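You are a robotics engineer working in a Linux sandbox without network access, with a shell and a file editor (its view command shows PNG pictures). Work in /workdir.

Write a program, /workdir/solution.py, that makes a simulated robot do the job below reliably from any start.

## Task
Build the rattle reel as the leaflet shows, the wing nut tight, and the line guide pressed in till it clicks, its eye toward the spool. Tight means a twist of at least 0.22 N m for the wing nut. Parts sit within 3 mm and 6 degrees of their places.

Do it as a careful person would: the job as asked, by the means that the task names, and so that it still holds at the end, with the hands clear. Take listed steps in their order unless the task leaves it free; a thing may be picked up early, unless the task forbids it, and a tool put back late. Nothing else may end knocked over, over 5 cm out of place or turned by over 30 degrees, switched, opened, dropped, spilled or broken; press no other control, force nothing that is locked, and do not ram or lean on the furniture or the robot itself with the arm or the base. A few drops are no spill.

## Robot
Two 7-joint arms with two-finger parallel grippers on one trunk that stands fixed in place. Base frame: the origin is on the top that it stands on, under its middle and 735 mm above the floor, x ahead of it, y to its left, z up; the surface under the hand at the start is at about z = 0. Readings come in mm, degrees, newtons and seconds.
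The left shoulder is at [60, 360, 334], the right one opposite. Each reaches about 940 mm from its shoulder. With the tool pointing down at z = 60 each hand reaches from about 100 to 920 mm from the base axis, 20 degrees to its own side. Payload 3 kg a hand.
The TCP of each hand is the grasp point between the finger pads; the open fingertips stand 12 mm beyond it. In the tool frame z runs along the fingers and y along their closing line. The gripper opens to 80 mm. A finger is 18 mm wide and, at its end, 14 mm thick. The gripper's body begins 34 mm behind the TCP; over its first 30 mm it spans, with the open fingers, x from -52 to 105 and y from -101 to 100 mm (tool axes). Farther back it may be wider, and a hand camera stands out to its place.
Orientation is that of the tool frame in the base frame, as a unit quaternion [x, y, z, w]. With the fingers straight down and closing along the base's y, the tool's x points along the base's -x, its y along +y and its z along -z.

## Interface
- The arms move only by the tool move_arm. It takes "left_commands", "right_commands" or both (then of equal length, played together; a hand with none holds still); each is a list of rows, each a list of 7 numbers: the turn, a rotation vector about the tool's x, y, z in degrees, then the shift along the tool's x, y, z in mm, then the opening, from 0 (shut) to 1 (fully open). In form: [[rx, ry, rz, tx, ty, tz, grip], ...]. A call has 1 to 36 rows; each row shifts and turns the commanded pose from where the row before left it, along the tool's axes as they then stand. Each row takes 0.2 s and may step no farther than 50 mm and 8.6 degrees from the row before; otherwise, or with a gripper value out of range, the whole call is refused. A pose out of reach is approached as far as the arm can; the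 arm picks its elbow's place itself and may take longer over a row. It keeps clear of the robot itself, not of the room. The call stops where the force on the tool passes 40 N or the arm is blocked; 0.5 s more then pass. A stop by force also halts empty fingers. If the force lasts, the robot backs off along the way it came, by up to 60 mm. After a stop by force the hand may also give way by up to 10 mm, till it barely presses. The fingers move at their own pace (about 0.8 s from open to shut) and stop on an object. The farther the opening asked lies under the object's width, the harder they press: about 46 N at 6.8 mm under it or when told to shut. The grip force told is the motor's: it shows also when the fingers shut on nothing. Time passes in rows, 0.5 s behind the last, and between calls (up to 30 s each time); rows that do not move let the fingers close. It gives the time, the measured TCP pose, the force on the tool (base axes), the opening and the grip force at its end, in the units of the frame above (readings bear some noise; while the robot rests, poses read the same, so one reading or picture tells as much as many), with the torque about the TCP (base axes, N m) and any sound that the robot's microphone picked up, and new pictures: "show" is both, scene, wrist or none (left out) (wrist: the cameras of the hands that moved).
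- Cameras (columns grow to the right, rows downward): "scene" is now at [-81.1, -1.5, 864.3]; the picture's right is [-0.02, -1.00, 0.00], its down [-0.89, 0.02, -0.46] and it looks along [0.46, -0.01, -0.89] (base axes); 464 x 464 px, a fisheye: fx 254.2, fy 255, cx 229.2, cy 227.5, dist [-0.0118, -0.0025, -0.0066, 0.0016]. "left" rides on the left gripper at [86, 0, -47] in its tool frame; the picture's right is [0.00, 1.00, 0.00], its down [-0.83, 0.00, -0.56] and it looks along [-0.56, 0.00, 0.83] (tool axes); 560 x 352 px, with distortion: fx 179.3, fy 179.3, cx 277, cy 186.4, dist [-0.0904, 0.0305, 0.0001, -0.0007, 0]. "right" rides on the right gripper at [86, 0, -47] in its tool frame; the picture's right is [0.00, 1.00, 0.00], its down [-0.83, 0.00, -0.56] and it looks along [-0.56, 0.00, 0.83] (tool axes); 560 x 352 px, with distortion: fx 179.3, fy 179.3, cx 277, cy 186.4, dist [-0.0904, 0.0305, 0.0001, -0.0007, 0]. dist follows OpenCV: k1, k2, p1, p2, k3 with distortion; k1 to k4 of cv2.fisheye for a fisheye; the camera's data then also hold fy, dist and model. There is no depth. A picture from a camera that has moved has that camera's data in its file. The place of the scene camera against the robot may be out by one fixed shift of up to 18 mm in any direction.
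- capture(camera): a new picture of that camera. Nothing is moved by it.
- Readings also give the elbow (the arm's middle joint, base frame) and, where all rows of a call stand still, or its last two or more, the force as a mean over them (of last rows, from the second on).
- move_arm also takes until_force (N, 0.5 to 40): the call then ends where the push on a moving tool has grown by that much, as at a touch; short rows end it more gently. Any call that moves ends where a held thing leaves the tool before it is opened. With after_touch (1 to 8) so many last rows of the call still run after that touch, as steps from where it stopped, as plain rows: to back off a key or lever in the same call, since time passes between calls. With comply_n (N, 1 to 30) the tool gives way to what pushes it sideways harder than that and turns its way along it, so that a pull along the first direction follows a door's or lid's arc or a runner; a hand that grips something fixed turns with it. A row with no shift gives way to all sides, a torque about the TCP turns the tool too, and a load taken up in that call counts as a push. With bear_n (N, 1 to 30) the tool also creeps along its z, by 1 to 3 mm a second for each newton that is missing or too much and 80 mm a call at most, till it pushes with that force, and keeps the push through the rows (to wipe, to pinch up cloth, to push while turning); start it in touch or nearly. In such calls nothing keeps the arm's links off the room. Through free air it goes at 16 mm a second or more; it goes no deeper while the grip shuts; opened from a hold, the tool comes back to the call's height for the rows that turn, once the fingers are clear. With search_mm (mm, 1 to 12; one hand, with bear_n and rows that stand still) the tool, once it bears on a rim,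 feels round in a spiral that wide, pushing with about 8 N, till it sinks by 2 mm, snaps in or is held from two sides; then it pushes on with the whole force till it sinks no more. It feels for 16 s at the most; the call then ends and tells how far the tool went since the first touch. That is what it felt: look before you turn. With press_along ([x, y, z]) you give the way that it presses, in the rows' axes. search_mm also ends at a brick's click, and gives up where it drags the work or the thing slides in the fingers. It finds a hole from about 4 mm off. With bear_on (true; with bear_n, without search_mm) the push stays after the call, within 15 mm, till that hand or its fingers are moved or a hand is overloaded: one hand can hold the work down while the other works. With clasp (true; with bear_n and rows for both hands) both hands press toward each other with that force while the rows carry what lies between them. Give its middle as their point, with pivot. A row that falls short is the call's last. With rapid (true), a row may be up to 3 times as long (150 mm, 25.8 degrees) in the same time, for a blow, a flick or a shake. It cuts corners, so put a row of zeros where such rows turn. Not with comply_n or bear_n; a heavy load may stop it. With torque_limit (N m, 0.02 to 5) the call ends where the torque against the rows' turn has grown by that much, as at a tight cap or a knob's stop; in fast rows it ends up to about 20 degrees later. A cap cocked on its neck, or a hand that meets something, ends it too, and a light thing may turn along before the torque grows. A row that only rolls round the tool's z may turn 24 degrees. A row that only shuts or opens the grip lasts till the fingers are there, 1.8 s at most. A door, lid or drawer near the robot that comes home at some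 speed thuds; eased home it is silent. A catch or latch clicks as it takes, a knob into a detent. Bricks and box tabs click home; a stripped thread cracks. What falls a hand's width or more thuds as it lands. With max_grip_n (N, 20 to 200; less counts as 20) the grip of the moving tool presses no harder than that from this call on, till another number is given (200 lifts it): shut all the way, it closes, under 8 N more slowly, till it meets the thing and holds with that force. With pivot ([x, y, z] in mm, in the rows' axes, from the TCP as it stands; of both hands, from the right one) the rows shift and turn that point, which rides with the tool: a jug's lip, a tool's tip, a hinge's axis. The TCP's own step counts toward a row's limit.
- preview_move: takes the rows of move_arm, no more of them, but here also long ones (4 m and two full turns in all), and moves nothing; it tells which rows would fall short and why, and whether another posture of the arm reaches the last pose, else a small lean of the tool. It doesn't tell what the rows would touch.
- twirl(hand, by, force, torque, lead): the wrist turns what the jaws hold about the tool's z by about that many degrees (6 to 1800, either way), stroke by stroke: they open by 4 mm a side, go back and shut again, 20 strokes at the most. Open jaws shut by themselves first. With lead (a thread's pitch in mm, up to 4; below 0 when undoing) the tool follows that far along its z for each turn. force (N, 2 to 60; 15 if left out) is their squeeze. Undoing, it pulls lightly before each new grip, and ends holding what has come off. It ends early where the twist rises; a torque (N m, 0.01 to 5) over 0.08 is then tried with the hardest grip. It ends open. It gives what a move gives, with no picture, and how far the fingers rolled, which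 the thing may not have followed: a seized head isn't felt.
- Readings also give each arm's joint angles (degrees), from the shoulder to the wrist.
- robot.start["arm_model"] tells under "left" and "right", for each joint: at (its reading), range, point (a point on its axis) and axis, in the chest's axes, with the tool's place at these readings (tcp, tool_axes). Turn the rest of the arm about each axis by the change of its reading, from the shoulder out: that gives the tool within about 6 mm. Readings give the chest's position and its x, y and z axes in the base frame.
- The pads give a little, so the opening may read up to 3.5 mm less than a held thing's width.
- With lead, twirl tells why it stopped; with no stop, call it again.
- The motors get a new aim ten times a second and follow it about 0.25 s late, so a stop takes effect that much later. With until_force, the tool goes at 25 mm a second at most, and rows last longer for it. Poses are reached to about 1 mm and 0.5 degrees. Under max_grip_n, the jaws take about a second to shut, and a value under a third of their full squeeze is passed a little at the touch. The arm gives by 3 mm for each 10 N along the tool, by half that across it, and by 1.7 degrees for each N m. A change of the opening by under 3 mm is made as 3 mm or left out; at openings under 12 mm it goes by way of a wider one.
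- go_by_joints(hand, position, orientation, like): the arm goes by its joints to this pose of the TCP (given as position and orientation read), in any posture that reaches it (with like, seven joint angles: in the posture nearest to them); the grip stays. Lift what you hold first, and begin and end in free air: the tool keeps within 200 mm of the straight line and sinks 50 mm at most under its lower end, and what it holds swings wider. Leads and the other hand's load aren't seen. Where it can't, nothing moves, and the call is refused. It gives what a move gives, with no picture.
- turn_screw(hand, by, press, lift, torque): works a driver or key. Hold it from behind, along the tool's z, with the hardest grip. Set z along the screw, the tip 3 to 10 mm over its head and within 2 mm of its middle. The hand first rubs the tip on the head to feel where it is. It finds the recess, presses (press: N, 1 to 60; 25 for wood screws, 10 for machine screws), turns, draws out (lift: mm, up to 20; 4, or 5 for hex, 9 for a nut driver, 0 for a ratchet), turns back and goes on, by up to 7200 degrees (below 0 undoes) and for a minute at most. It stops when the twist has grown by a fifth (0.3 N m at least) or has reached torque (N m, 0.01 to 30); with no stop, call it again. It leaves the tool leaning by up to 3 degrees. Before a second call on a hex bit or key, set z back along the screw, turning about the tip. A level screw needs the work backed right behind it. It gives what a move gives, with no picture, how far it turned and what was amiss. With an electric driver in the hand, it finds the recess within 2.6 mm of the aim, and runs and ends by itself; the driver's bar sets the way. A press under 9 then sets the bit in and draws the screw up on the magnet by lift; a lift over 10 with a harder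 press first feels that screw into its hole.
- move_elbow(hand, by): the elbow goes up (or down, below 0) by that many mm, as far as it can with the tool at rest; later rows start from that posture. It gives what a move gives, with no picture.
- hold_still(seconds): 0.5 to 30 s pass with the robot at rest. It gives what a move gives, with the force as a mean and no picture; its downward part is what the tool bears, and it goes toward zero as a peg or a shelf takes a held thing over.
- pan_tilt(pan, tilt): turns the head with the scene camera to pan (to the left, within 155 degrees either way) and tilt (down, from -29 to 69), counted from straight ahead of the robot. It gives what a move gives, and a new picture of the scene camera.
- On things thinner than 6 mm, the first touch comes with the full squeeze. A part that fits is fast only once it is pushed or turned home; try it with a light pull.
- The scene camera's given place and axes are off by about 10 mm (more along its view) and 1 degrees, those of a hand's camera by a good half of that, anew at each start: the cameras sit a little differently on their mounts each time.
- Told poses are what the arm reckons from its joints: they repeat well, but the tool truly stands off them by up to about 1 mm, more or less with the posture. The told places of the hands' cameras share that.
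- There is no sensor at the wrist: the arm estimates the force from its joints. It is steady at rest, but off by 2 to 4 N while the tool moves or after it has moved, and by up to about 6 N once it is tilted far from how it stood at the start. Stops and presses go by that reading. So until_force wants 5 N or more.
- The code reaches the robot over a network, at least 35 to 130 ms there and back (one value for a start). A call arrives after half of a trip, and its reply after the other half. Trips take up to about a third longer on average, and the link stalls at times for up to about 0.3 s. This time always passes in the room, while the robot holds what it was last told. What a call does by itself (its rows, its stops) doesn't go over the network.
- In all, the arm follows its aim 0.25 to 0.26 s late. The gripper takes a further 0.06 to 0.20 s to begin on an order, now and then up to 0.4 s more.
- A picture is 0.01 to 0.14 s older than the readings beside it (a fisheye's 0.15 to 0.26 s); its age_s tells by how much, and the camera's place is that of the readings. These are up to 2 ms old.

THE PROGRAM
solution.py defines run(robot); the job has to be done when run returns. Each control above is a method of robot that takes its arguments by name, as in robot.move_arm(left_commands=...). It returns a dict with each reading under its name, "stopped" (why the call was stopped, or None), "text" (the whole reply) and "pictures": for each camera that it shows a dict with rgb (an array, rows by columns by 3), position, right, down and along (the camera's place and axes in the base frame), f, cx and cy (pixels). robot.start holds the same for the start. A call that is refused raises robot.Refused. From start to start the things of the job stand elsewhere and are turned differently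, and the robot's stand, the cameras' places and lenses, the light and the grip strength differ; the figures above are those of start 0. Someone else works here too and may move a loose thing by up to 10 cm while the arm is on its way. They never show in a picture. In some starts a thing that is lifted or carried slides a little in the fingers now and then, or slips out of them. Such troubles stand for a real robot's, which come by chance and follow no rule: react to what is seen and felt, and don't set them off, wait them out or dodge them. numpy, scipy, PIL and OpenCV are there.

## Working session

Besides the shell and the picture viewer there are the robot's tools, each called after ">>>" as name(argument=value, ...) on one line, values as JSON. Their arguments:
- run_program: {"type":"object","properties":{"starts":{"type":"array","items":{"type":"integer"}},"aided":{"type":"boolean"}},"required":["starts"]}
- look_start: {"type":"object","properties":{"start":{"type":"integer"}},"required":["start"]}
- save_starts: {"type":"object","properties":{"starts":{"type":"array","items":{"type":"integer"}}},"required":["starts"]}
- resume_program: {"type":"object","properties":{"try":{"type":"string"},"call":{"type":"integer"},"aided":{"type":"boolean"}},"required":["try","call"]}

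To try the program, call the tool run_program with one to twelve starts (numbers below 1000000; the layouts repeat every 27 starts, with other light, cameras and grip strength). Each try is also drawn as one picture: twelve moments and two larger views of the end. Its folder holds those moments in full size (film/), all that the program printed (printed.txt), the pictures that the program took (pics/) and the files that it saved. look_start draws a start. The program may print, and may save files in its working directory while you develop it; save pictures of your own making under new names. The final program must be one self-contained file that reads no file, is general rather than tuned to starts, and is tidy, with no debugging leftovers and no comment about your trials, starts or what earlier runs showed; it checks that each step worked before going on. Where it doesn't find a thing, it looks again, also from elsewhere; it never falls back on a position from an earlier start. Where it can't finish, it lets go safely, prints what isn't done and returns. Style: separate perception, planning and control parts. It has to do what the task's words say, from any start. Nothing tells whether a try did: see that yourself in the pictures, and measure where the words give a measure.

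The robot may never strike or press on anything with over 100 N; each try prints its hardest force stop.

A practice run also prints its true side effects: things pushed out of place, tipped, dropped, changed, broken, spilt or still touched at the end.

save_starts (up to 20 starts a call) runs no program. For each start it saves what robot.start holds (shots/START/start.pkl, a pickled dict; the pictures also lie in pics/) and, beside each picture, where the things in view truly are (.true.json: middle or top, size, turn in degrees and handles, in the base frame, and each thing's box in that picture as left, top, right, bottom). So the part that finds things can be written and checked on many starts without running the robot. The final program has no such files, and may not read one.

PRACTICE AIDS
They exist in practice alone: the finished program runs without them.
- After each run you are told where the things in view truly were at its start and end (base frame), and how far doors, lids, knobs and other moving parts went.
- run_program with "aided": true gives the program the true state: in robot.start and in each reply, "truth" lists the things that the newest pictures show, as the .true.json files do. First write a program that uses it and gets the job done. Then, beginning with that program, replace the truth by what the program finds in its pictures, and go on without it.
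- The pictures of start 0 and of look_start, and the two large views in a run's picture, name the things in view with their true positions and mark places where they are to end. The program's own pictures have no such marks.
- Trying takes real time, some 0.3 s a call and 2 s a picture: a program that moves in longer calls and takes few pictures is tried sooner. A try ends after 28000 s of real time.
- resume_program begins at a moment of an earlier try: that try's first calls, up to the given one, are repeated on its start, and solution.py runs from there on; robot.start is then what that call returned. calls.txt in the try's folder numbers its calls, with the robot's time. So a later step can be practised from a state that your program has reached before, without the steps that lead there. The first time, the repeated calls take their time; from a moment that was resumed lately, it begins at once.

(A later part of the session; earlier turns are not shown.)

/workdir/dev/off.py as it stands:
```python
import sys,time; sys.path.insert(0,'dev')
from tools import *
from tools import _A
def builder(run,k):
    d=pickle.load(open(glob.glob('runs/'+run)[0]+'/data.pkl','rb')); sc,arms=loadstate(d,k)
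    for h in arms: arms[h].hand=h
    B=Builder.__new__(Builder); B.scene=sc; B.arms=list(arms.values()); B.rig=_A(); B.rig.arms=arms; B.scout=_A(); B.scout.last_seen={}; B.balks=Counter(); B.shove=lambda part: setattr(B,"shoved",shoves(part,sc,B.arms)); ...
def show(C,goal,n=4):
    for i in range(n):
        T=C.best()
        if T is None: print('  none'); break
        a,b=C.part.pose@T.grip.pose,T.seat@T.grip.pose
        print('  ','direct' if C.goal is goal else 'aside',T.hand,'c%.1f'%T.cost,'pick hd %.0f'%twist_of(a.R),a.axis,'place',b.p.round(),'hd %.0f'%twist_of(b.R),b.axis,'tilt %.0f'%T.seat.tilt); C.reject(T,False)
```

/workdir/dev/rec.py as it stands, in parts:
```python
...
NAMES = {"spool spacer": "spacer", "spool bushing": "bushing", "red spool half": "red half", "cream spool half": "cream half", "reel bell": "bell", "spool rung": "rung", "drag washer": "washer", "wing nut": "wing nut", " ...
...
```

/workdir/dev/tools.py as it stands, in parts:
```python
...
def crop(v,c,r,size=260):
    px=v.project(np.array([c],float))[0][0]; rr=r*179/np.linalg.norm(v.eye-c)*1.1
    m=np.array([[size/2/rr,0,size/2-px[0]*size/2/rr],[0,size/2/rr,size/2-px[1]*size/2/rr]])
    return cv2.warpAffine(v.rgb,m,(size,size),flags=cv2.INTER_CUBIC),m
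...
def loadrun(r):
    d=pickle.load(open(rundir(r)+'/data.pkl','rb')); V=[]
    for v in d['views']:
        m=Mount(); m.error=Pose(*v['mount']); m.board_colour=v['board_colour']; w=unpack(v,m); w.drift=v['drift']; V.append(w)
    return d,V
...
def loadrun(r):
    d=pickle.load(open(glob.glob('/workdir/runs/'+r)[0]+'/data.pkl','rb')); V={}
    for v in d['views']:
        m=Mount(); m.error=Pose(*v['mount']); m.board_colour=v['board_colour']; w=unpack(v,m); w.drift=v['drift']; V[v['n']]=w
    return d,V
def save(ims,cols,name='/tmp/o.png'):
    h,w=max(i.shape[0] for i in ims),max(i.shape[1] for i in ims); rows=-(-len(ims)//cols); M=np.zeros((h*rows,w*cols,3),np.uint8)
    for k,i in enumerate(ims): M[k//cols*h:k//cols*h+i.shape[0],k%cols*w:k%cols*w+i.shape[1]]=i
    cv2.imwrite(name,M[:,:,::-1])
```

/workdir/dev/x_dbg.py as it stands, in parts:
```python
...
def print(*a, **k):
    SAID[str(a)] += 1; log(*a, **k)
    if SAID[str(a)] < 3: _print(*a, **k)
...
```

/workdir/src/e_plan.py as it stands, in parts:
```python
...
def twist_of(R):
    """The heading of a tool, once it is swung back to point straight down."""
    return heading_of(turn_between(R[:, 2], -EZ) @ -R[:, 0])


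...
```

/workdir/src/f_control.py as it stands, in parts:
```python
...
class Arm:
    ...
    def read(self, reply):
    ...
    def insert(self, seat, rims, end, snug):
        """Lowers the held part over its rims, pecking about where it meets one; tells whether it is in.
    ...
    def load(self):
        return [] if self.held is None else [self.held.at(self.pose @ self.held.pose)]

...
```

```bash
cd /workdir; cat > dev/t.py <<'E'
from off import *
d,V=loadrun('069_start345')
ims=[]
for n,v in V.items():
    if n>=370:
        print(n,[(NAMES[t['name']][:4],np.round(t['centre'],1).tolist(),t['yaw'],t['tilt']) for t in v.meta['truth'] if t['name'] in NAMES and np.linalg.norm(np.array(t['centre'][:2])-[304,-215])<60 and 'bell' not in t['name']])
        ims.append(crop(v,np.array([304,-215,80.]),70,400)[0]); cv2.putText(ims[-1],str(n),(5,20),0,.7,(255,255,0),2)
save(ims,4)
E
python3 -c "import sys,os;sys.path.insert(0,'dev');exec(open('dev/t.py').read())"
```

```text
373 [('bush', [305.0, -215.0, 78.0], -46.0, 0), ('red ', [304.0, -216.0, 65.0], -46.0, 0), ('rung', [312.0, -173.0, 73.0], -42.0, 17), ('rung', [278.0, -188.0, 73.0], -61.0, 0), ('rung', [341.0, -207.0, 73.0], -119.0, 0), ('rung', [293.0, -252.0, 73.0], -107.0, 0), ('rung', [267.0, -225.0, 73.0], -46.0, 0), ('rung', [330.0, -243.0, 73.0], -60.0, 0)]
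377 [('bush', [305.0, -215.0, 78.0], -46.0, 0), ('red ', [304.0, -216.0, 65.0], -46.0, 0), ('rung', [312.0, -173.0, 73.0], -42.0, 17), ('rung', [278.0, -188.0, 73.0], -61.0, 0), ('rung', [341.0, -207.0, 73.0], -119.0, 0), ('rung', [293.0, -252.0, 73.0], -107.0, 0), ('rung', [267.0, -225.0, 73.0], -46.0, 0), ('rung', [330.0, -243.0, 73.0], -60.0, 0)]
381 [('bush', [305.0, -215.0, 78.0], -46.0, 0), ('red ', [304.0, -216.0, 65.0], -46.0, 0), ('rung', [312.0, -173.0, 73.0], -42.0, 17), ('rung', [278.0, -188.0, 73.0], -61.0, 0), ('rung', [341.0, -207.0, 73.0], -119.0, 0), ('rung', [293.0, -252.0, 73.0], -107.0, 0), ('rung', [267.0, -225.0, 73.0], -46.0, 0), ('rung', [330.0, -243.0, 73.0], -60.0, 0)]
386 [('bush', [305.0, -215.0, 78.0], -46.0, 0), ('red ', [304.0, -216.0, 65.0], -46.0, 0), ('rung', [312.0, -173.0, 73.0], -42.0, 17), ('rung', [278.0, -188.0, 73.0], -61.0, 0), ('rung', [341.0, -207.0, 73.0], -119.0, 0), ('rung', [293.0, -252.0, 73.0], -107.0, 0), ('rung', [267.0, -225.0, 73.0], -46.0, 0), ('rung', [330.0, -243.0, 73.0], -60.0, 0)]
395 [('bush', [305.0, -215.0, 78.0], -46.0, 0), ('red ', [304.0, -216.0, 65.0], -46.0, 0), ('crea', [303.0, -216.0, 149.0], -46.0, 1), ('rung', [312.0, -173.0, 73.0], -42.0, 17), ('rung', [278.0, -188.0, 73.0], -61.0, 0), ('rung', [341.0, -207.0, 73.0], -119.0, 0), ('rung', [293.0, -252.0, 73.0], -107.0, 0), ('rung', [267.0, -225.0, 73.0], -46.0, 0)]
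400 [('bush', [305.0, -215.0, 78.0], -46.0, 0), ('red ', [304.0, -215.0, 65.0], -46.0, 0), ('crea', [305.0, -216.0, 106.0], -46.0, 6), ('rung', [312.0, -173.0, 73.0], -42.0, 17), ('rung', [278.0, -188.0, 73.0], -53.0, 0), ('rung', [341.0, -206.0, 73.0], -119.0, 1), ('rung', [294.0, -251.0, 73.0], -109.0, 1), ('rung', [268.0, -224.0, 73.0], -47.0, 1)]
404 [('bush', [305.0, -215.0, 80.0], -45.0, 0), ('red ', [304.0, -215.0, 65.0], -46.0, 0), ('crea', [304.0, -215.0, 109.0], -46.0, 6), ('rung', [312.0, -173.0, 73.0], -42.0, 17), ('rung', [278.0, -188.0, 73.0], -53.0, 0), ('rung', [341.0, -207.0, 73.0], -119.0, 0), ('rung', [294.0, -251.0, 73.0], -109.0, 1), ('rung', [268.0, -224.0, 73.0], -47.0, 1)]
408 [('bush', [305.0, -215.0, 77.0], -44.0, 0), ('red ', [304.0, -216.0, 65.0], -46.0, 0), ('crea', [305.0, -215.0, 106.0], -43.0, 7), ('rung', [312.0, -173.0, 72.0], -41.0, 18), ('rung', [278.0, -188.0, 73.0], -52.0, 0), ('rung', [341.0, -206.0, 73.0], -118.0, 1), ('rung', [296.0, -252.0, 73.0], -111.0, 3), ('rung', [269.0, -225.0, 73.0], -46.0, 1)]
412 [('bush', [305.0, -215.0, 77.0], -33.0, 0), ('red ', [306.0, -215.0, 65.0], -35.0, 0), ('crea', [304.0, -215.0, 109.0], -33.0, 6), ('rung', [305.0, -171.0, 73.0], -30.0, 19), ('rung', [274.0, -193.0, 73.0], -44.0, 2), ('rung', [338.0, -194.0, 73.0], -104.0, 14), ('rung', [302.0, -252.0, 73.0], -87.0, 1), ('rung', [271.0, -231.0, 73.0], -36.0, 1), ('rung', [336.0, -237.0, 73.0], -47.0, 0)]
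416 [('bush', [305.0, -215.0, 78.0], -42.0, 1), ('red ', [305.0, -215.0, 65.0], -38.0, 0), ('crea', [305.0, -216.0, 106.0], -42.0, 7), ('rung', [308.0, -172.0, 73.0], -32.0, 16), ('rung', [276.0, -190.0, 73.0], -46.0, 4), ('rung', [340.0, -194.0, 73.0], -107.0, 18), ('rung', [299.0, -252.0, 73.0], -90.0, 3), ('rung', [270.0, -227.0, 73.0], -37.0, 4), ('rung', [334.0, -239.0, 73.0], -49.0, 3)]
```

View /tmp/o.png

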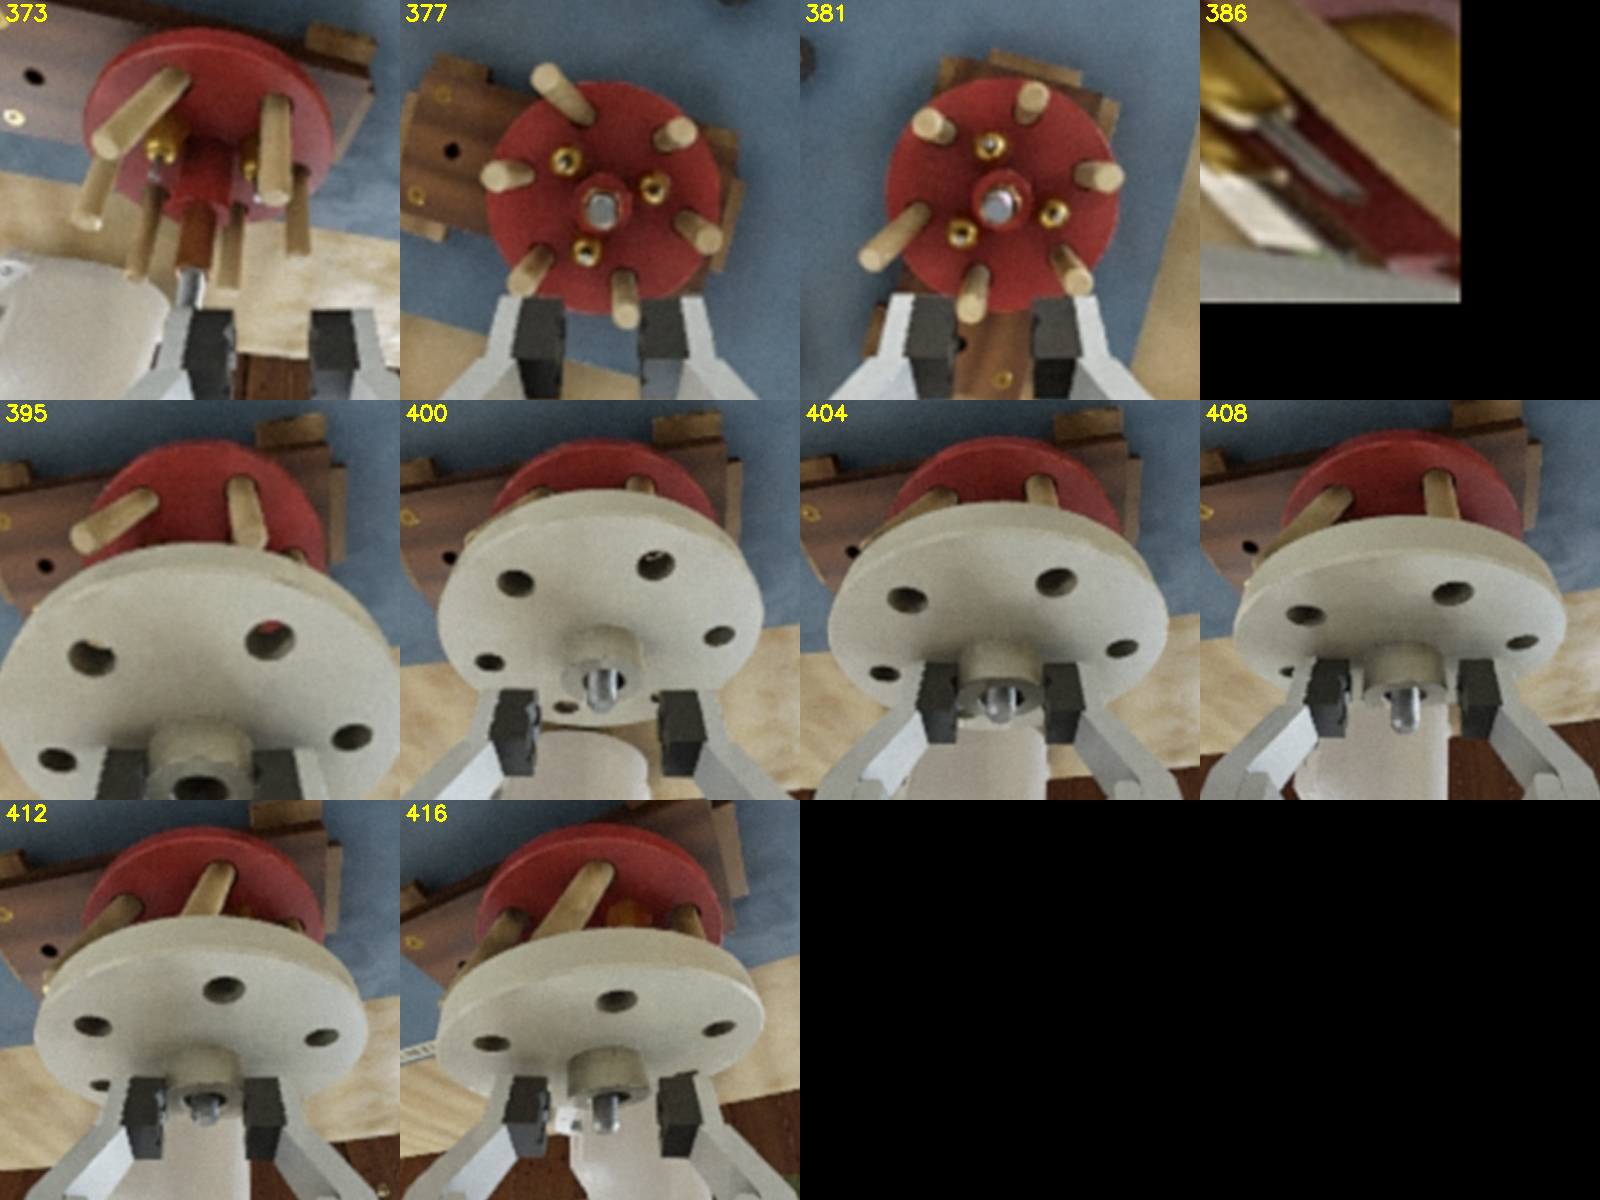

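```bash
cd /workdir; cat > dev/t.py <<'E'
from off import *
import re
# when do fitted rungs tip?
for f in sorted(glob.glob('runs/0[56]*/data.pkl')):
    d=pickle.load(open(f,'rb')); prev=None; out=[]
    for v in d['views']:
        T=[t for t in (v['truth'] or []) if t['name']=='spool rung' and np.linalg.norm(np.array(t['centre'][:2])-[304,-215])<60 and 66<t['centre'][2]<76 and t['tilt']>4]
        if T and not out:
            k=max([int(s[1:]) for s in d['states'] if isinstance(s,str) and int(s[1:])<v['n']]); S=d['states']['c%d'%k][1]
            out=[v['n'],k,len(S['built']),v['held'] and v['held'][0],[(t['centre'],t['tilt']) for t in T]]
    if out: print(f.split('/')[1],out)
E
python3 -c "import sys,os;sys.path.insert(0,'dev');exec(open('dev/t.py').read())"; cat src/c_vision.py
```

```text
057_start232 [496, 472, 11, None, [([290.0, -250.0, 73.0], 180)]]
058_start246 [369, 345, 11, None, [([266.0, -224.0, 73.0], 10), ([294.0, -247.0, 73.0], 15)]]
069_start345 [280, 260, 7, None, [([314.0, -176.0, 73.0], 8)]]


# ======================================================================================
# Perception: cameras and edge fitting
# ======================================================================================

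class Mount:
    """How a camera truly sits on its mount, against its told place (in the camera's axes)."""

    def __init__(self):
        self.error = Pose()
        self.board_colour = np.zeros(3)


class View:
    """One picture with the place that it was taken from."""

    def __init__(self, picture, mount, tool=None, opening=80.0):
        self.rgb = np.ascontiguousarray(picture["rgb"][:, :, :3])
        self.image = cv2.GaussianBlur(self.rgb.astype(np.float32), (0, 0), 0.6)
        self.focal = np.array([picture["f"], picture.get("fy", picture["f"])], float)
        self.centre = np.array([picture["cx"], picture["cy"]], float)
        self.dist = np.r_[picture.get("dist", []), np.zeros(5)][:5]
        self.fisheye = picture.get("model") == "fisheye"
        axes = np.array([picture["right"], picture["down"], picture["along"]], float).T
        self.told = Pose(picture["position"], Rotation.from_matrix(axes).as_matrix())
        self.mount, self.tool, self.opening = mount, None, opening
        if tool is not None:
            self.tool = Pose(tool.p, self.told.R @ CAMERA_IN_TOOL.R.T)
            self.told = self.tool @ CAMERA_IN_TOOL
        self.drift = np.zeros(3)
        self.fields = {}

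    @property
    def pose(self):
        return (self.told @ self.mount.error).shifted(self.drift)

    @property
    def eye(self):
        return self.pose.p

    def gripper(self):
        return [] if self.tool is None else [Body(gripper_shape(self.opening), self.tool.shifted(self.drift))]

    def project(self, points):
        """Pixels of the points, and which of them fall inside the picture."""
        q = self.pose.local(points)
        k = self.dist
        if self.fisheye:
            side = np.maximum(np.hypot(q[:, 0], q[:, 1]), 1e-9)
            a = np.arctan2(side, q[:, 2])
            scale = a * (1 + k[0] * a ** 2 + k[1] * a ** 4 + k[2] * a ** 6 + k[3] * a ** 8) / side
            flat, ahead = q[:, :2] * scale[:, None], a < 1.05
        else:
            x, y = (q[:, :2] / np.maximum(q[:, 2:], 1e-3)).T
            r2 = x * x + y * y
            scale = 1 + k[0] * r2 + k[1] * r2 ** 2 + k[4] * r2 ** 3
            flat = np.c_[x * scale + 2 * k[2] * x * y + k[3] * (r2 + 2 * x * x),
                         y * scale + k[2] * (r2 + 2 * y * y) + 2 * k[3] * x * y]
            ahead = (q[:, 2] > 5) & (r2 < 3.5)
        pixels = np.clip(flat * self.focal + self.centre, -1e4, 1e4)
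        size = np.array(self.rgb.shape[1::-1])
        return pixels, ahead & (pixels > 4).all(1) & (pixels < size - 5).all(1)

    def rays(self, pixels):
        K = np.array([[self.focal[0], 0, self.centre[0]], [0, self.focal[1], self.centre[1]], [0, 0, 1]])
        pixels = np.array(pixels, float).reshape(-1, 1, 2)
        if self.fisheye:
            flat = cv2.fisheye.undistortPoints(pixels, K, self.dist[:4])
        else:
            flat = cv2.undistortPointsIter(pixels, K, self.dist, None, None, (3, 40, 1e-8))
        return unit(np.c_[flat[:, 0], np.ones(len(flat))]) @ self.pose.R.T

    def colours(self, pixels, image=None):
        """The picture's colours at an array of pixels of any shape."""
        image = self.image if image is None else image
        flat = np.asarray(pixels, np.float32).reshape(-1, 2)
        padded = np.resize(flat, (-(-len(flat) // 1000) * 1000, 2)).reshape(-1, 1000, 2)
        if not len(flat):
            return np.zeros((*np.shape(pixels)[:-1], image[0, 0].size))
        values = cv2.remap(image, padded, None, cv2.INTER_CUBIC, borderMode=cv2.BORDER_REPLICATE)
        return values.reshape(len(padded) * 1000, -1)[:len(flat)].reshape(*np.shape(pixels)[:-1], -1)

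    def tones(self):
        red, green, blue = np.log(self.image + 6).transpose(2, 0, 1)
        return np.dstack([red - green, blue - green, green])

    def likeness(self, name):
        """Per pixel, 0 to 1: how much more it has this thing's colour than the board's or the table's."""
        def fitness(kind):
            total = 0.0
            for usual, shading, width in COLOURS[kind]:
                spread = np.diag([0.04 * width, 0.045 * width, 0.16]) ** 2 + np.outer(shading, shading)
                gap = self.tones - self.mount.board_colour - usual
                total += np.exp(-0.5 * (gap @ np.linalg.inv(spread) * gap).sum(2))
            return total

        if name not in self.fields:
            own = fitness(name)
            if name == "bell":
                own += fitness("bell by the red half") * cv2.dilate(self.likeness("red half"), np.ones((25, 25)))
            share = (own / (own + fitness("board") + fitness("table") + 0.003)).astype(np.float32)
            self.fields[name] = cv2.medianBlur(share, 5)
        return self.fields[name]

    def sees(self, points, others=(), grow=0.5):
        seen = self.project(points)[1]
        for other in [*others, *self.gripper()]:
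            seen[seen] = ~other.hides(self.eye, points[seen], grow)
        return seen


def visible_edges(view, body, others=(), on_gripper=False):
    """Points of the body's edges in view, with their pixels, normals in the picture and darkness."""
    points, tangents, dark = body.shape.edges(body.pose.local(view.eye))
    points, tangents = body.pose(points), tangents @ body.pose.R.T
    lifted = points + 1.2 * unit(view.eye - points)
    seen = ~body.hides(view.eye, lifted, -0.3)
    seen &= view.project(points)[1] if on_gripper else view.sees(lifted, [b for b in others if b is not body], 0.8)
    points, tangents, dark = points[seen], tangents[seen], dark[seen]
    pixels = view.project(points)[0]
    along = unit(view.project(points + 0.1 * tangents)[0] - pixels)
    return points, pixels, np.c_[-along[:, 1], along[:, 0]], dark


def edge_strength(view, pixels, normals, dark, reach):
    """Contrast across each edge point at offsets along its normal: (offsets, strengths)."""
    offsets = np.arange(-reach - 1.0, reach + 1.01, 0.5)
    along = np.c_[normals[:, 1], -normals[:, 0]]
    across = pixels[:, None] + offsets[:, None] * normals[:, None]
    profile = sum(view.colours(across + side * along[:, None]) for side in (-0.8, 0.0, 0.8)) / 3
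    slope = profile[:, 2:] - profile[:, :-2]
    strength = np.linalg.norm(slope, axis=2)
    return offsets[1:-1], np.where(dark[:, None] * slope.sum(2) < 0, 0.0, strength)


def match_edges(view, pixels, normals, dark, reach):
    """For each edge point: how far off along its normal the picture's edge lies, and a weight."""
    offsets, strength = edge_strength(view, pixels, normals, dark, reach)
    before, here, after = strength[:, :-2], strength[:, 1:-1], strength[:, 2:]
    nearness = np.exp(-0.5 * (offsets[1:-1] / (0.6 * reach)) ** 2)
    merit = np.where((here > before) & (here >= after), np.sqrt(here) * nearness, 0.0)
    rows, best = np.arange(len(pixels)), merit.argmax(1)
    a, b, c = before[rows, best], here[rows, best], after[rows, best]
    offset = offsets[1:-1][best] + 0.25 * (a - c) / np.minimum(a - 2 * b + c, -1e-6)
    found = merit[rows, best] > 0
    return np.where(found, offset, 0.0), found * np.clip((b - 3.0) / 12.0, 0, 1)


def fit(views, free, others=(), reaches=(4, 3, 2, 1.5, 1.5), mount=None, drift=0.0, focus=None):
    """Moves bodies till their edges lie on those of the pictures; gives the share that matched.

    free lists (body, sigmas) or (body, sigmas, frame): how far the body may shift along (mm) and
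    turn about (degrees) the frame's axes. With mount, those are the same for the cameras' mounts,
    which the fingers then help to fix; drift is how far each view may stand off its told place.
    Edges near the focus count most.
    """
    mounts = list({id(v.mount): v.mount for v in views}.values()) if mount is not None else []
    to_radians = np.array([1, 1, 1, *[np.pi / 180] * 3])
    sigmas = np.concatenate([np.array(f[1]) * to_radians for f in free] +
                            [np.array(mount) * to_radians for _ in mounts] + [np.full(3 * len(views), drift)])
    frames = [f[2] if len(f) > 2 else Pose(f[0].pose.p) for f in free]
    bodies = [f[0] for f in free]
    first_view = 6 * (len(free) + len(mounts))
    total = np.zeros(len(sigmas))
    share = 0.0
    for reach in reaches:
        rows, misses, weights = [], [], []
        for v, view in enumerate(views):
            items = list(enumerate(bodies))
            if mounts and view.tool is not None:
                items.append((None, Body(finger_marks(view.opening), view.tool.shifted(view.drift))))
            for b, body in items:
                points, pixels, normals, dark = visible_edges(view, body, [*bodies, *others], b is None)
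                if not len(points):
                    continue
                miss, weight = match_edges(view, pixels, normals, dark, reach)
                if focus is not None:
                    weight = weight / (1 + (np.linalg.norm(points - focus, axis=1) / 70) ** 2)
                g = np.stack([((view.project(points + 0.05 * e)[0] - pixels) * normals).sum(1) / 0.05
                              for e in np.eye(3)], 1)
                J = np.zeros((len(points), len(sigmas)))
                if b is not None:
                    J[:, 6 * b:6 * b + 6] = np.c_[g @ frames[b].R, np.cross(points - frames[b].p, g) @ frames[b].R]
                    J[:, first_view + 3 * v:first_view + 3 * v + 3] = -g
                if mounts:
                    m, cam = 6 * (len(free) + mounts.index(view.mount)), view.pose
                    J[:, m:m + 6] = -np.c_[g @ cam.R, np.cross(points - cam.p, g) @ cam.R]
                rows.append(J * sigmas)
                misses.append(miss)
                weights.append(weight)
        if not rows:
            return 0.0
        J, miss, weight = np.vstack(rows), np.concatenate(misses), np.concatenate(weights)
        step = np.zeros(len(sigmas))
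        for scale in (0.7 * reach, 0.5 * reach, 0.35 * reach, 0.3 * reach):
            w = weight / (1 + ((miss - J @ step) / scale) ** 2) ** 2 / 0.7 ** 2
            step = np.linalg.solve(J.T @ (J * w[:, None]) + np.eye(len(step)), J.T @ (w * miss) - total)
        share = float(np.mean(weight * (np.abs(miss - J @ step) < 0.7)))
        total += step
        step = step * sigmas
        for b, body in enumerate(bodies):
            shift, spin = frames[b].R @ step[6 * b:6 * b + 3], frames[b].R @ step[6 * b + 3:6 * b + 6]
            body.pose = body.pose.turned(Rotation.from_rotvec(spin).as_matrix(), frames[b].p).shifted(shift)
            frames[b] = frames[b].shifted(shift)
        for k, m in enumerate(mounts):
            d = step[6 * (len(free) + k):][:6]
            m.error = m.error @ Pose(d[:3], Rotation.from_rotvec(d[3:]).as_matrix())
        for v, view in enumerate(views):
            view.drift = view.drift + step[first_view + 3 * v:][:3]
    return share


def edge_field(view, blur):
    """Per pixel, the doubled direction of the edge there; its length nears 1 on a clear edge."""
    if blur not in view.fields:
        gx = cv2.Sobel(view.image, cv2.CV_32F, 1, 0, scale=0.25)
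        gy = cv2.Sobel(view.image, cv2.CV_32F, 0, 1, scale=0.25)
        xx, yy, xy = (gx * gx).sum(2), (gy * gy).sum(2), (gx * gy).sum(2)
        field = np.dstack([xx - yy, 2 * xy]) / (xx + yy + 12.0 ** 2)[:, :, None]
        view.fields[blur] = cv2.GaussianBlur(field, (0, 0), blur)
    return view.fields[blur]


def apart_from(view, bodies):
    """A copy of the view in which a scan doesn't find the edges that these bodies explain."""
    known = np.zeros(view.rgb.shape[:2], np.uint8)
    for body in bodies:
        points = body.pose(np.vstack([body.shape.creases, body.shape.edges(body.pose.local(view.eye))[0]]))
        pixels = view.project(points[view.sees(points + 1.2 * unit(view.eye - points), bodies, -0.3)])[0]
        known[tuple(np.rint(pixels).astype(int).T[::-1])] = 1
    rest = copy.copy(view)
    rest.fields = {**view.fields, 1.0: edge_field(view, 1.0) * (1 - cv2.dilate(known, np.ones((5, 5))))[:, :, None]}
    return rest


def scan(views, body, shifts, others=(), blur=1.0, most=250, on_gripper=False):
    """How well the body's edges agree with the pictures (-1 to 1) at each of the shifts."""
    score, count = np.zeros(len(shifts)), 0
    for view in views:
        points, _, normals, _ = visible_edges(view, body, others, on_gripper)
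        keep = slice(None, None, len(points) // most + 1)
        points, (nx, ny) = points[keep], normals[keep].T
        if len(points):
            pixels = view.project((points + shifts[:, None]).reshape(-1, 3))[0]
            size = np.array(view.rgb.shape[1::-1])
            col, row = np.clip(np.rint(pixels), 0, size - 1).astype(int).T
            field = edge_field(view, blur)[row, col].reshape(len(shifts), -1, 2)
            score += field[:, :, 0] @ (nx * nx - ny * ny) + field[:, :, 1] @ (2 * nx * ny)
            count += len(points)
    return score / max(count, 20)


def grid(reach, step, axes=(EX, EY)):
    ticks = np.arange(-round(reach / step), round(reach / step) + 1) * step
    return np.array(list(itertools.product(ticks, repeat=len(axes)))) @ np.array(axes)
```

```bash
cd /workdir; cat > dev/t.py <<'E'
from off import *
d,V=loadrun('069_start345')
ims=[]
for n,v in V.items():
    if 245<=n<=377:
        print(n,v.tool.p.round(),'hd %.0f'%twist_of(v.tool.R),v.meta['held'] and v.meta['held'][0],[(NAMES[t['name']][:4],np.round(t['centre'],1).tolist(),t['yaw'],t['tilt']) for t in v.meta['truth'] if t['name'] in NAMES and np.linalg.norm(np.array(t['centre'][:2])-[312,-175])<12])
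        if n<305 and np.linalg.norm(v.tool.p[:2]-[304,-215])<70: ims.append(crop(v,np.array([304,-215,80.]),70,400)[0]); cv2.putText(ims[-1],str(n),(5,20),0,.7,(255,255,0),2)
save(ims,3)
import pickle
S=pickle.load(open('dev/stance.pkl','rb')); print(type(S),len(S),S[0] if len(str(S[0]))<600 else [type(x) for x in S[0]])
E
python3 -c "import sys,os;sys.path.insert(0,'dev');exec(open('dev/t.py').read())"
```

```text
245 [ 450. -248.  100.] hd -60 None []
254 [ 314. -179.  116.] hd -59 rung [('rung', [314.0, -178.0, 90.0], -44.0, 1)]
260 [ 314. -178.  152.] hd -59 None [('rung', [315.0, -179.0, 73.0], -44.0, 0)]
265 [ 486. -284.  100.] hd -45 None [('rung', [315.0, -179.0, 73.0], -44.0, 0)]
274 [ 278. -189.  117.] hd -59 rung [('rung', [315.0, -179.0, 73.0], -44.0, 0)]
280 [ 277. -188.  152.] hd -60 None [('rung', [314.0, -176.0, 73.0], -44.0, 8)]
285 [ 524. -244.  100.] hd -30 None [('rung', [314.0, -176.0, 73.0], -44.0, 8)]
294 [ 267. -226.  118.] hd -30 rung [('rung', [313.0, -176.0, 73.0], -44.0, 8)]
300 [ 268. -226.  151.] hd -30 None [('rung', [312.0, -177.0, 73.0], -44.0, 10)]
305 [ 489. -210.  100.] hd -0 None [('rung', [312.0, -177.0, 73.0], -44.0, 10)]
314 [ 295. -254.  117.] hd -60 rung [('rung', [312.0, -177.0, 73.0], -44.0, 10)]
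320 [ 296. -253.  150.] hd -60 None [('rung', [311.0, -173.0, 73.0], -41.0, 15)]
324 [ 295. -252.  144.] hd -60 None [('rung', [311.0, -173.0, 73.0], -41.0, 15)]
329 [ 560. -279.  100.] hd -30 None [('rung', [311.0, -173.0, 73.0], -41.0, 15)]
338 [ 331. -243.  117.] hd -45 rung [('rung', [311.0, -173.0, 73.0], -41.0, 15)]
340 [ 330. -243.  172.] hd -45 rung [('rung', [311.0, -173.0, 73.0], -41.0, 15)]
349 [ 333. -241.  149.] hd -43 None [('rung', [312.0, -173.0, 73.0], -40.0, 16)]
353 [ 333. -242.  143.] hd -30 None [('rung', [312.0, -173.0, 73.0], -40.0, 16)]
358 [ 521. -319.  100.] hd -45 None [('rung', [312.0, -173.0, 73.0], -40.0, 16)]
367 [ 341. -203.  117.] hd -118 rung [('rung', [312.0, -173.0, 73.0], -40.0, 16)]
373 [ 342. -203.  152.] hd -119 None [('rung', [312.0, -173.0, 73.0], -42.0, 17)]
377 [ 290. -241.  152.] hd -120 None [('rung', [312.0, -173.0, 73.0], -42.0, 17)]
<class 'list'> 69 [<class 'str'>, <class 'int'>, <class 'tuple'>, <class 'list'>]
```

View /tmp/o.png

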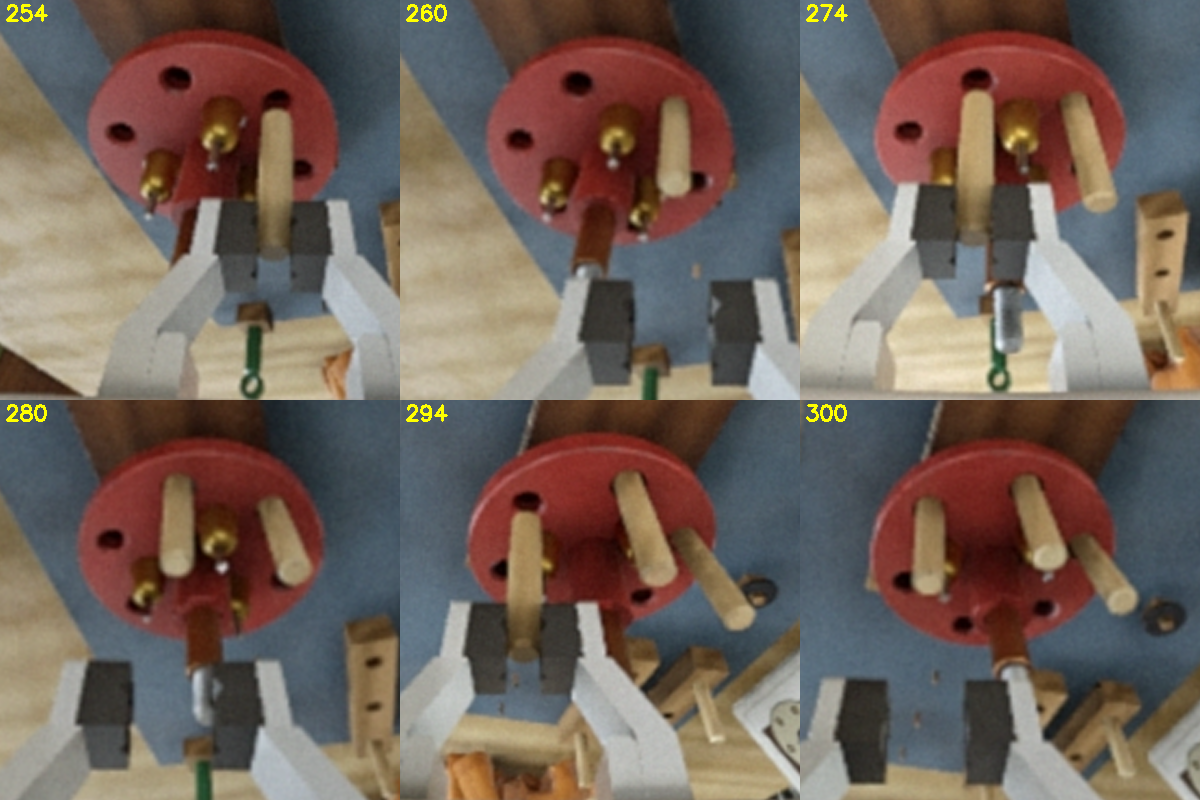

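```bash
cd /workdir; sed -n '/^13 place_part/,$p' runs/069_start347/log.txt | cut -c1-190 | head -40; echo ======; sed -n '/^13 place_part/,$p' runs/069_start362/log.txt | cut -c1-190 | head -90
```

```text
13 place_part washer call 417 t 644 short 0
 take l c0.6 lean 0 hd -120>-45 fall 2 agr 0.69 moved [-0.   0.1  0. ] w 23.8/26
  STOP 429 [ 329.7 -202.7  150.1] stopped in row 9 (left hand): the held thing left the tool; the commanded pose is now the 
Trying again: the washer slipped out of the fingers.
13 place_part washer call 431 t 661 short 0
 search washer 3 [(np.float64(0.82), array([ 347., -193.,  101.]), 0)]
  missed left 0.0 26 [ 0.   0.  11.8] [0.  0.  1.5] [-0. -0. -1.]
Trying again: the fingers missed the washer.
13 place_part washer call 454 t 692 short 0
 search washer 3 [(np.float64(0.79), array([ 386., -169.,   13.]), 0)]
  SHOVE left [ 365.4 -142.2   27.6] [ 400.8 -177.6   27.6] [-0.2 -0.2 -0.9]
Trying again: no washer lies where a hand can take it.
13 place_part washer call 474 t 731 short 0
 search washer 3 [(np.float64(0.78), array([ 390., -173.,   13.]), 0)]
  SHOVE left [ 369.5 -146.3   27.5] [ 404.9 -181.6   27.5] [-0.2 -0.2 -0.9]
Trying again: no washer lies where a hand can take it.
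13 place_part washer call 494 t 768 short 0
 search washer 3 [(np.float64(0.8), array([ 392., -177.,   13.]), 0)]
  SHOVE left [ 387.9 -143.9   27.6] [ 424.1 -279.1   27.6] [-0.3 -0.1 -0.9]
Trying again: no washer lies where a hand can take it.
13 place_part washer call 514 t 810 short 0
 search washer 3 [(np.float64(0.75), array([ 395., -192.,   14.]), 0)]
  SHOVE right [ 395.7 -216.3   28.5] [ 359.4 -351.5   28.5] [-0.5  0.1 -0.9]
Trying again: no washer lies where a hand can take it.
13 place_part washer call 538 t 858 short 0
 search washer 3 [(np.float64(0.74), array([ 381., -274.,   13.]), 0)]
  SHOVE right [ 400.8 -247.3   27.5] [ 330.8 -368.6   27.5] [-0.3  0.2 -0.9]
Trying again: no washer lies where a hand can take it.
13 place_part washer call 566 t 916 short 0
 search washer 3 [(np.float64(0.75), array([ 380., -274.,   13.]), 0)]
  SHOVE right [ 400.6 -248.    27.5] [ 330.6 -369.2   27.5] [-0.3  0.2 -0.9]
Trying again: no washer lies where a hand can take it.
13 place_part washer call 594 t 972 short 0
 search washer 3 [(np.float64(0.7), array([ 380., -274.,   13.]), 0)]
  SHOVE right [ 400.4 -247.9   27.5] [ 330.4 -369.1   27.5] [-0.3  0.2 -0.9]
Trying again: no washer lies where a hand can take it.
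13 place_part washer call 623 t 1031 short 0
 search washer 3 [(np.float64(0.69), array([ 380., -274.,   13.]), 0)]
  SHOVE right [ 400.5 -247.8   27.5] [ 330.5 -369.    27.5] [-0.3  0.2 -0.9]
Trying again: no washer lies where a hand can take it.
======
13 place_part washer call 426 t 670 short 0
 take l c0.7 lean 0 hd -180>-75 fall 4 agr 0.67 moved [-0.1  0.1 -0. ] w 24.9/26
  STOP 438 [ 388.3 -169.5  111.4] stopped in row 6 (left hand): the held thing left the tool; the commanded pose is now the 
Trying again: the washer slipped out of the fingers.
13 place_part washer call 440 t 686 short 0
 search washer 3 [(np.float64(0.6), array([ 399., -162.,   13.]), 0)]
  SHOVE right [ 425.  -182.1   27.7] [326.  -83.1  27.7] [-0.2 -0.2 -0.9]
Trying again: no washer lies where a hand can take it.
13 place_part washer call 465 t 737 short 0
 search washer 3 [(np.float64(0.73), array([ 397., -160.,   14.]), 0)]
  missed left 0.0 26 [-6.  -0.  11.8] [0.  0.  1.5] [ 0. -0. -1.]
Trying again: the fingers missed the washer.
13 place_part washer call 492 t 776 short 0
 search washer 3 [(np.float64(0.52), array([ 397., -159.,   13.]), 0)]
  SHOVE right [ 449.8 -206.7   27.5] [ 350.8 -107.7   27.5] [-0.2 -0.2 -0.9]
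Trying again: no washer lies where a hand can take it.
13 place_part washer call 517 t 826 short 0
 search washer 3 [(np.float64(0.59), array([ 390., -153.,   14.]), 0)]
  SHOVE right [ 415.9 -173.2   27.7] [316.9 -74.2  27.7] [-0.2 -0.2 -0.9]
Trying again: no washer lies where a hand can take it.
13 place_part washer call 537 t 867 short 0
 search washer 3 [(np.float64(0.77), array([ 380., -143.,   14.]), 0)]
  SHOVE right [ 406.1 -163.2   27.8] [307.1 -64.2  27.8] [-0.2 -0.2 -0.9]
Trying again: no washer lies where a hand can take it.
13 place_part washer call 557 t 907 short 0
 search washer 3 [(np.float64(0.71), array([ 377., -140.,   13.]), 0)]
  SHOVE right [ 403.1 -160.4   27.7] [304.1 -61.4  27.7] [-0.2 -0.2 -0.9]
Trying again: no washer lies where a hand can take it.
13 place_part washer call 577 t 946 short 0
 search washer 3 [(np.float64(0.8), array([298., -62.,  14.]), 0)]
  missed left 0.0 26 [ 0.   0.  11.8] [0.  0.  1.5] [-0. -0. -1.]
Trying again: the fingers missed the washer.
13 place_part washer call 604 t 987 short 0
 search washer 3 [(np.float64(0.59), array([306., -58.,  14.]), 0)]
  STOP 626 [305.4 -58.6  30.8] stopped in row 2 (left hand): the held thing left the tool; the commanded pose is now the 
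 take l c1.6 lean 0 hd -60>-90 fall 0 agr 0.70 moved [ 0.4  0.2 -0. ] w 0.0/26
Trying again: the washer slipped out of the fingers.
13 place_part washer call 627 t 1019 short 0
 search washer 3 [(np.float64(0.58), array([305., -59.,  14.]), 0)]
  STOP 649 [305.3 -58.7  35. ] stopped in row 3 (left hand): the held thing left the tool; the commanded pose is now the 
 take l c1.6 lean 0 hd -60>-90 fall 0 agr 0.71 moved [ 0.1 -0.  -0. ] w 0.0/26
Trying again: the washer slipped out of the fingers.
13 place_part washer call 650 t 1051 short 0
 search washer 3 [(np.float64(0.56), array([304., -59.,  14.]), 0)]
 HARD 672 left [304.5 -59.3  27.5] [-0.4  1.   1.3] stopped in row 2 (left hand): the force on the tool passed its limit at 40 N (th
  STOP 672 [304.5 -59.3  27.5] stopped in row 2 (left hand): the force on the tool passed its limit at 40 N (the readings
 take l c1.4 lean 0 hd -45>-90 fall 0 agr 0.68 moved [ 0.4 -0.  -0. ] w 0.0/26
Trying again: the washer slipped out of the fingers.
13 place_part washer call 673 t 1082 short 0
 search washer 3 [(np.float64(0.6), array([302., -57.,  14.]), 0)]
  STOP 695 [302.  -57.3  33.7] stopped in row 2 (left hand): the held thing left the tool; the commanded pose is now the 
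 take l c1.3 lean 0 hd -75>-90 fall 0 agr 0.71 moved [ 0.3 -0.3 -0. ] w 0.0/26
Trying again: the washer slipped out of the fingers.
13 place_part washer call 696 t 1110 short 0
 search washer 3 [(np.float64(0.57), array([302., -56.,  13.]), 0)]
  SHOVE left [325.3 -79.3  25.2] [226.3  19.7  25.2] [ 0.  0. -1.]
Trying again: no washer lies where a hand can take it.
13 place_part washer call 716 t 1157 short 0
 search washer 3 [(np.float64(0.72), array([207.,  37.,  13.]), 0)]
  SHOVE right [214.2  62.8  25.2] [190.9 -24.1  25.2] [ 0.  0. -1.]
Trying again: no washer lies where a hand can take it.
13 place_part washer call 740 t 1201 short 0
  REACH 751 time: 1217.0 | left_position: [421.8, 262.6, 429.1] | left_orientation: [0.13, 0.992, -0.001, -0.009] | left_wrist_force: [-2.0, -0.1, 0.4] | left_wrist_torque: [-0.19, -0.27, -0
  ELBOW right [183.  -49.6 129.4] [ 10.5 -29.8  77.4 170.9 -23.9  15.4 -70.6] [ 11.  -28.2  75.2 170.5 -29.3  16.2 -66.8] True
 search washer 3 [(np.float64(0.73), array([187., -43.,  14.]), 0)]
  UNWIND right True
 take l c2.0 lean 0 hd -135>-75 fall 0 agr 0.57 moved [-0.8  0.3 -0. ] w 23.8/26
  ODD 769 ['heard: thud'] ['heard', 'stops so far']
  STOP 769 [219.1 -90.2 113.5] stopped in row 4 (left hand): the held thing left the tool; the commanded pose is now the 
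Trying again: the washer slipped out of the fingers.
13 place_part washer call 771 t 1248 short 0
 search washer 3 [(np.float64(0.72), array([199., -59.,  13.]), 0)]
 take l c1.5 lean 0 hd -105>-15 fall 0 agr 0.64 moved [-0.5 -0.3  0. ] w 24.4/26
 held 0.41 end 0.1 d [-0.2 -0.  -0.9] [0.  0.9 0. ] off [ 0.3  0.3 -0.5] 
 seen True 0.76 n102 [ 0.7 -0.2 -0.7] true (array([-2.2, -0.2,  0.1]), 71.0, 0)
14 place_part wing nut call 803 t 1290 short 0
 take l c0.4 lean 0 hd -62>-15 fall 0 agr 0.61 moved [ 0.5 -0.8  0. ] w 17.1/18
 held 0.56 end 1.5 d [-0.2 -0.1 -1. ] [-0.  -1.8 -1.6] off [ 0.4  0.1 -0.7] 
 seen True 0.57 n225 [-0.2  0.1  0.6] true (array([-1.1, -0.2, -0.4]), 165.0, 0)
15 tighten  call 823 t 1312 short 0
  stroke False 170 [ 305.6 -214.1  136.4] [-0.8  1.7  6. ] 0.11 17.1 [  26.9 -105.2]
  stroke False 181 [ 305.5 -213.6  137. ] [0.1 1.3 4.4] -0.03 16.8 [  30.1 -104. ]
  stroke False 181 [ 305.6 -214.3  135.3] [ 1.2 -0.1  1. ] 0.05 17.1 [  32.4 -104. ]
  stroke False 181 [ 305.1 -214.3  136. ] [ 2.2 -1.1  0.5] 0.01 16.8 [  32.4 -104.4]
  stroke False 181 [ 304.6 -213.5  135.3] [ 0.4 -1.6  0.4] 0.06 17.1 [  32.8 -104.7]
  stroke False 180 [ 305.1 -213.8  134.2] [-0.8 -0.4 -1.2] 0.08 17.1 [  34.2 -104.3]
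  stroke False 179 [ 305.3 -213.9  133.7] [0.  0.1 0.2] -0.14 17.1 [  33.8 -104. ]
  stroke False 180 [ 305.2 -213.7  132.9] [-0.8  0.3  0.8] 0.11 17.1 [  34.2 -104.9]
  stroke False 180 [ 305.3 -213.7  131.8] [-0.3  0.7 -0.4] -0.15 17.1 [  35.3 -103.5]
  stroke False 181 [ 305.2 -213.6  132.1] [-2.6 -0.6  0.2] 0.08 16.8 [  35.  -104.4]
```

```bash
cd /workdir; grep -h -A3 "place_part washer" runs/0[56]*/log.txt | grep -E "^ take" | sed -E 's/ hd .* w / w /' | awk '{print $2,$3,$4,$5,$6,$7}' | sort | uniq -c | sort -rn | head -30; grep -l "washer slipped" runs/0[4-6]*/printed.txt
```

```text
      7 l c0.5 lean 0 w 23.8/26
      6 l c0.6 lean 0 w 23.9/26
      6 l c0.6 lean 0 w 23.8/26
      6 l c0.5 lean 0 w 24.0/26
      4 l c0.7 lean 0 w 24.5/26
      4 l c0.5 lean 0 w 24.4/26
      4 l c0.5 lean 0 w 23.9/26
      3 l c0.6 lean 0 w 24.0/26
      2 l c1.6 lean 0 w 0.0/26
      2 l c0.7 lean 0 w 24.8/26
      2 l c0.7 lean 0 w 23.9/26
      2 l c0.7 lean 0 w 23.8/26
      1 l c1.5 lean 0 w 24.4/26
      1 l c1.3 lean 0 w 0.0/26
      1 l c0.9 lean 0 w 24.8/26
      1 l c0.9 lean 0 w 24.4/26
      1 l c0.8 lean 0 w 24.3/26
      1 l c0.7 lean 0 w 24.9/26
      1 l c0.7 lean 0 w 24.7/26
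      1 l c0.7 lean 0 w 24.3/26
      1 l c0.7 lean 0 w 24.2/26
      1 l c0.7 lean 0 w 24.1/26
      1 l c0.6 lean 0 w 24.8/26
      1 l c0.6 lean 0 w 24.7/26
      1 l c0.6 lean 0 w 24.6/26
      1 l c0.6 lean 0 w 24.5/26
      1 l c0.6 lean 0 w 24.4/26
      1 l c0.6 lean 0 w 24.2/26
      1 l c0.6 lean 0 w 24.1/26
      1 l c0.6 lean 0 w 23.7/26
runs/044_start109/printed.txt
runs/044_start118/printed.txt
runs/069_start347/printed.txt
runs/069_start362/printed.txt
```

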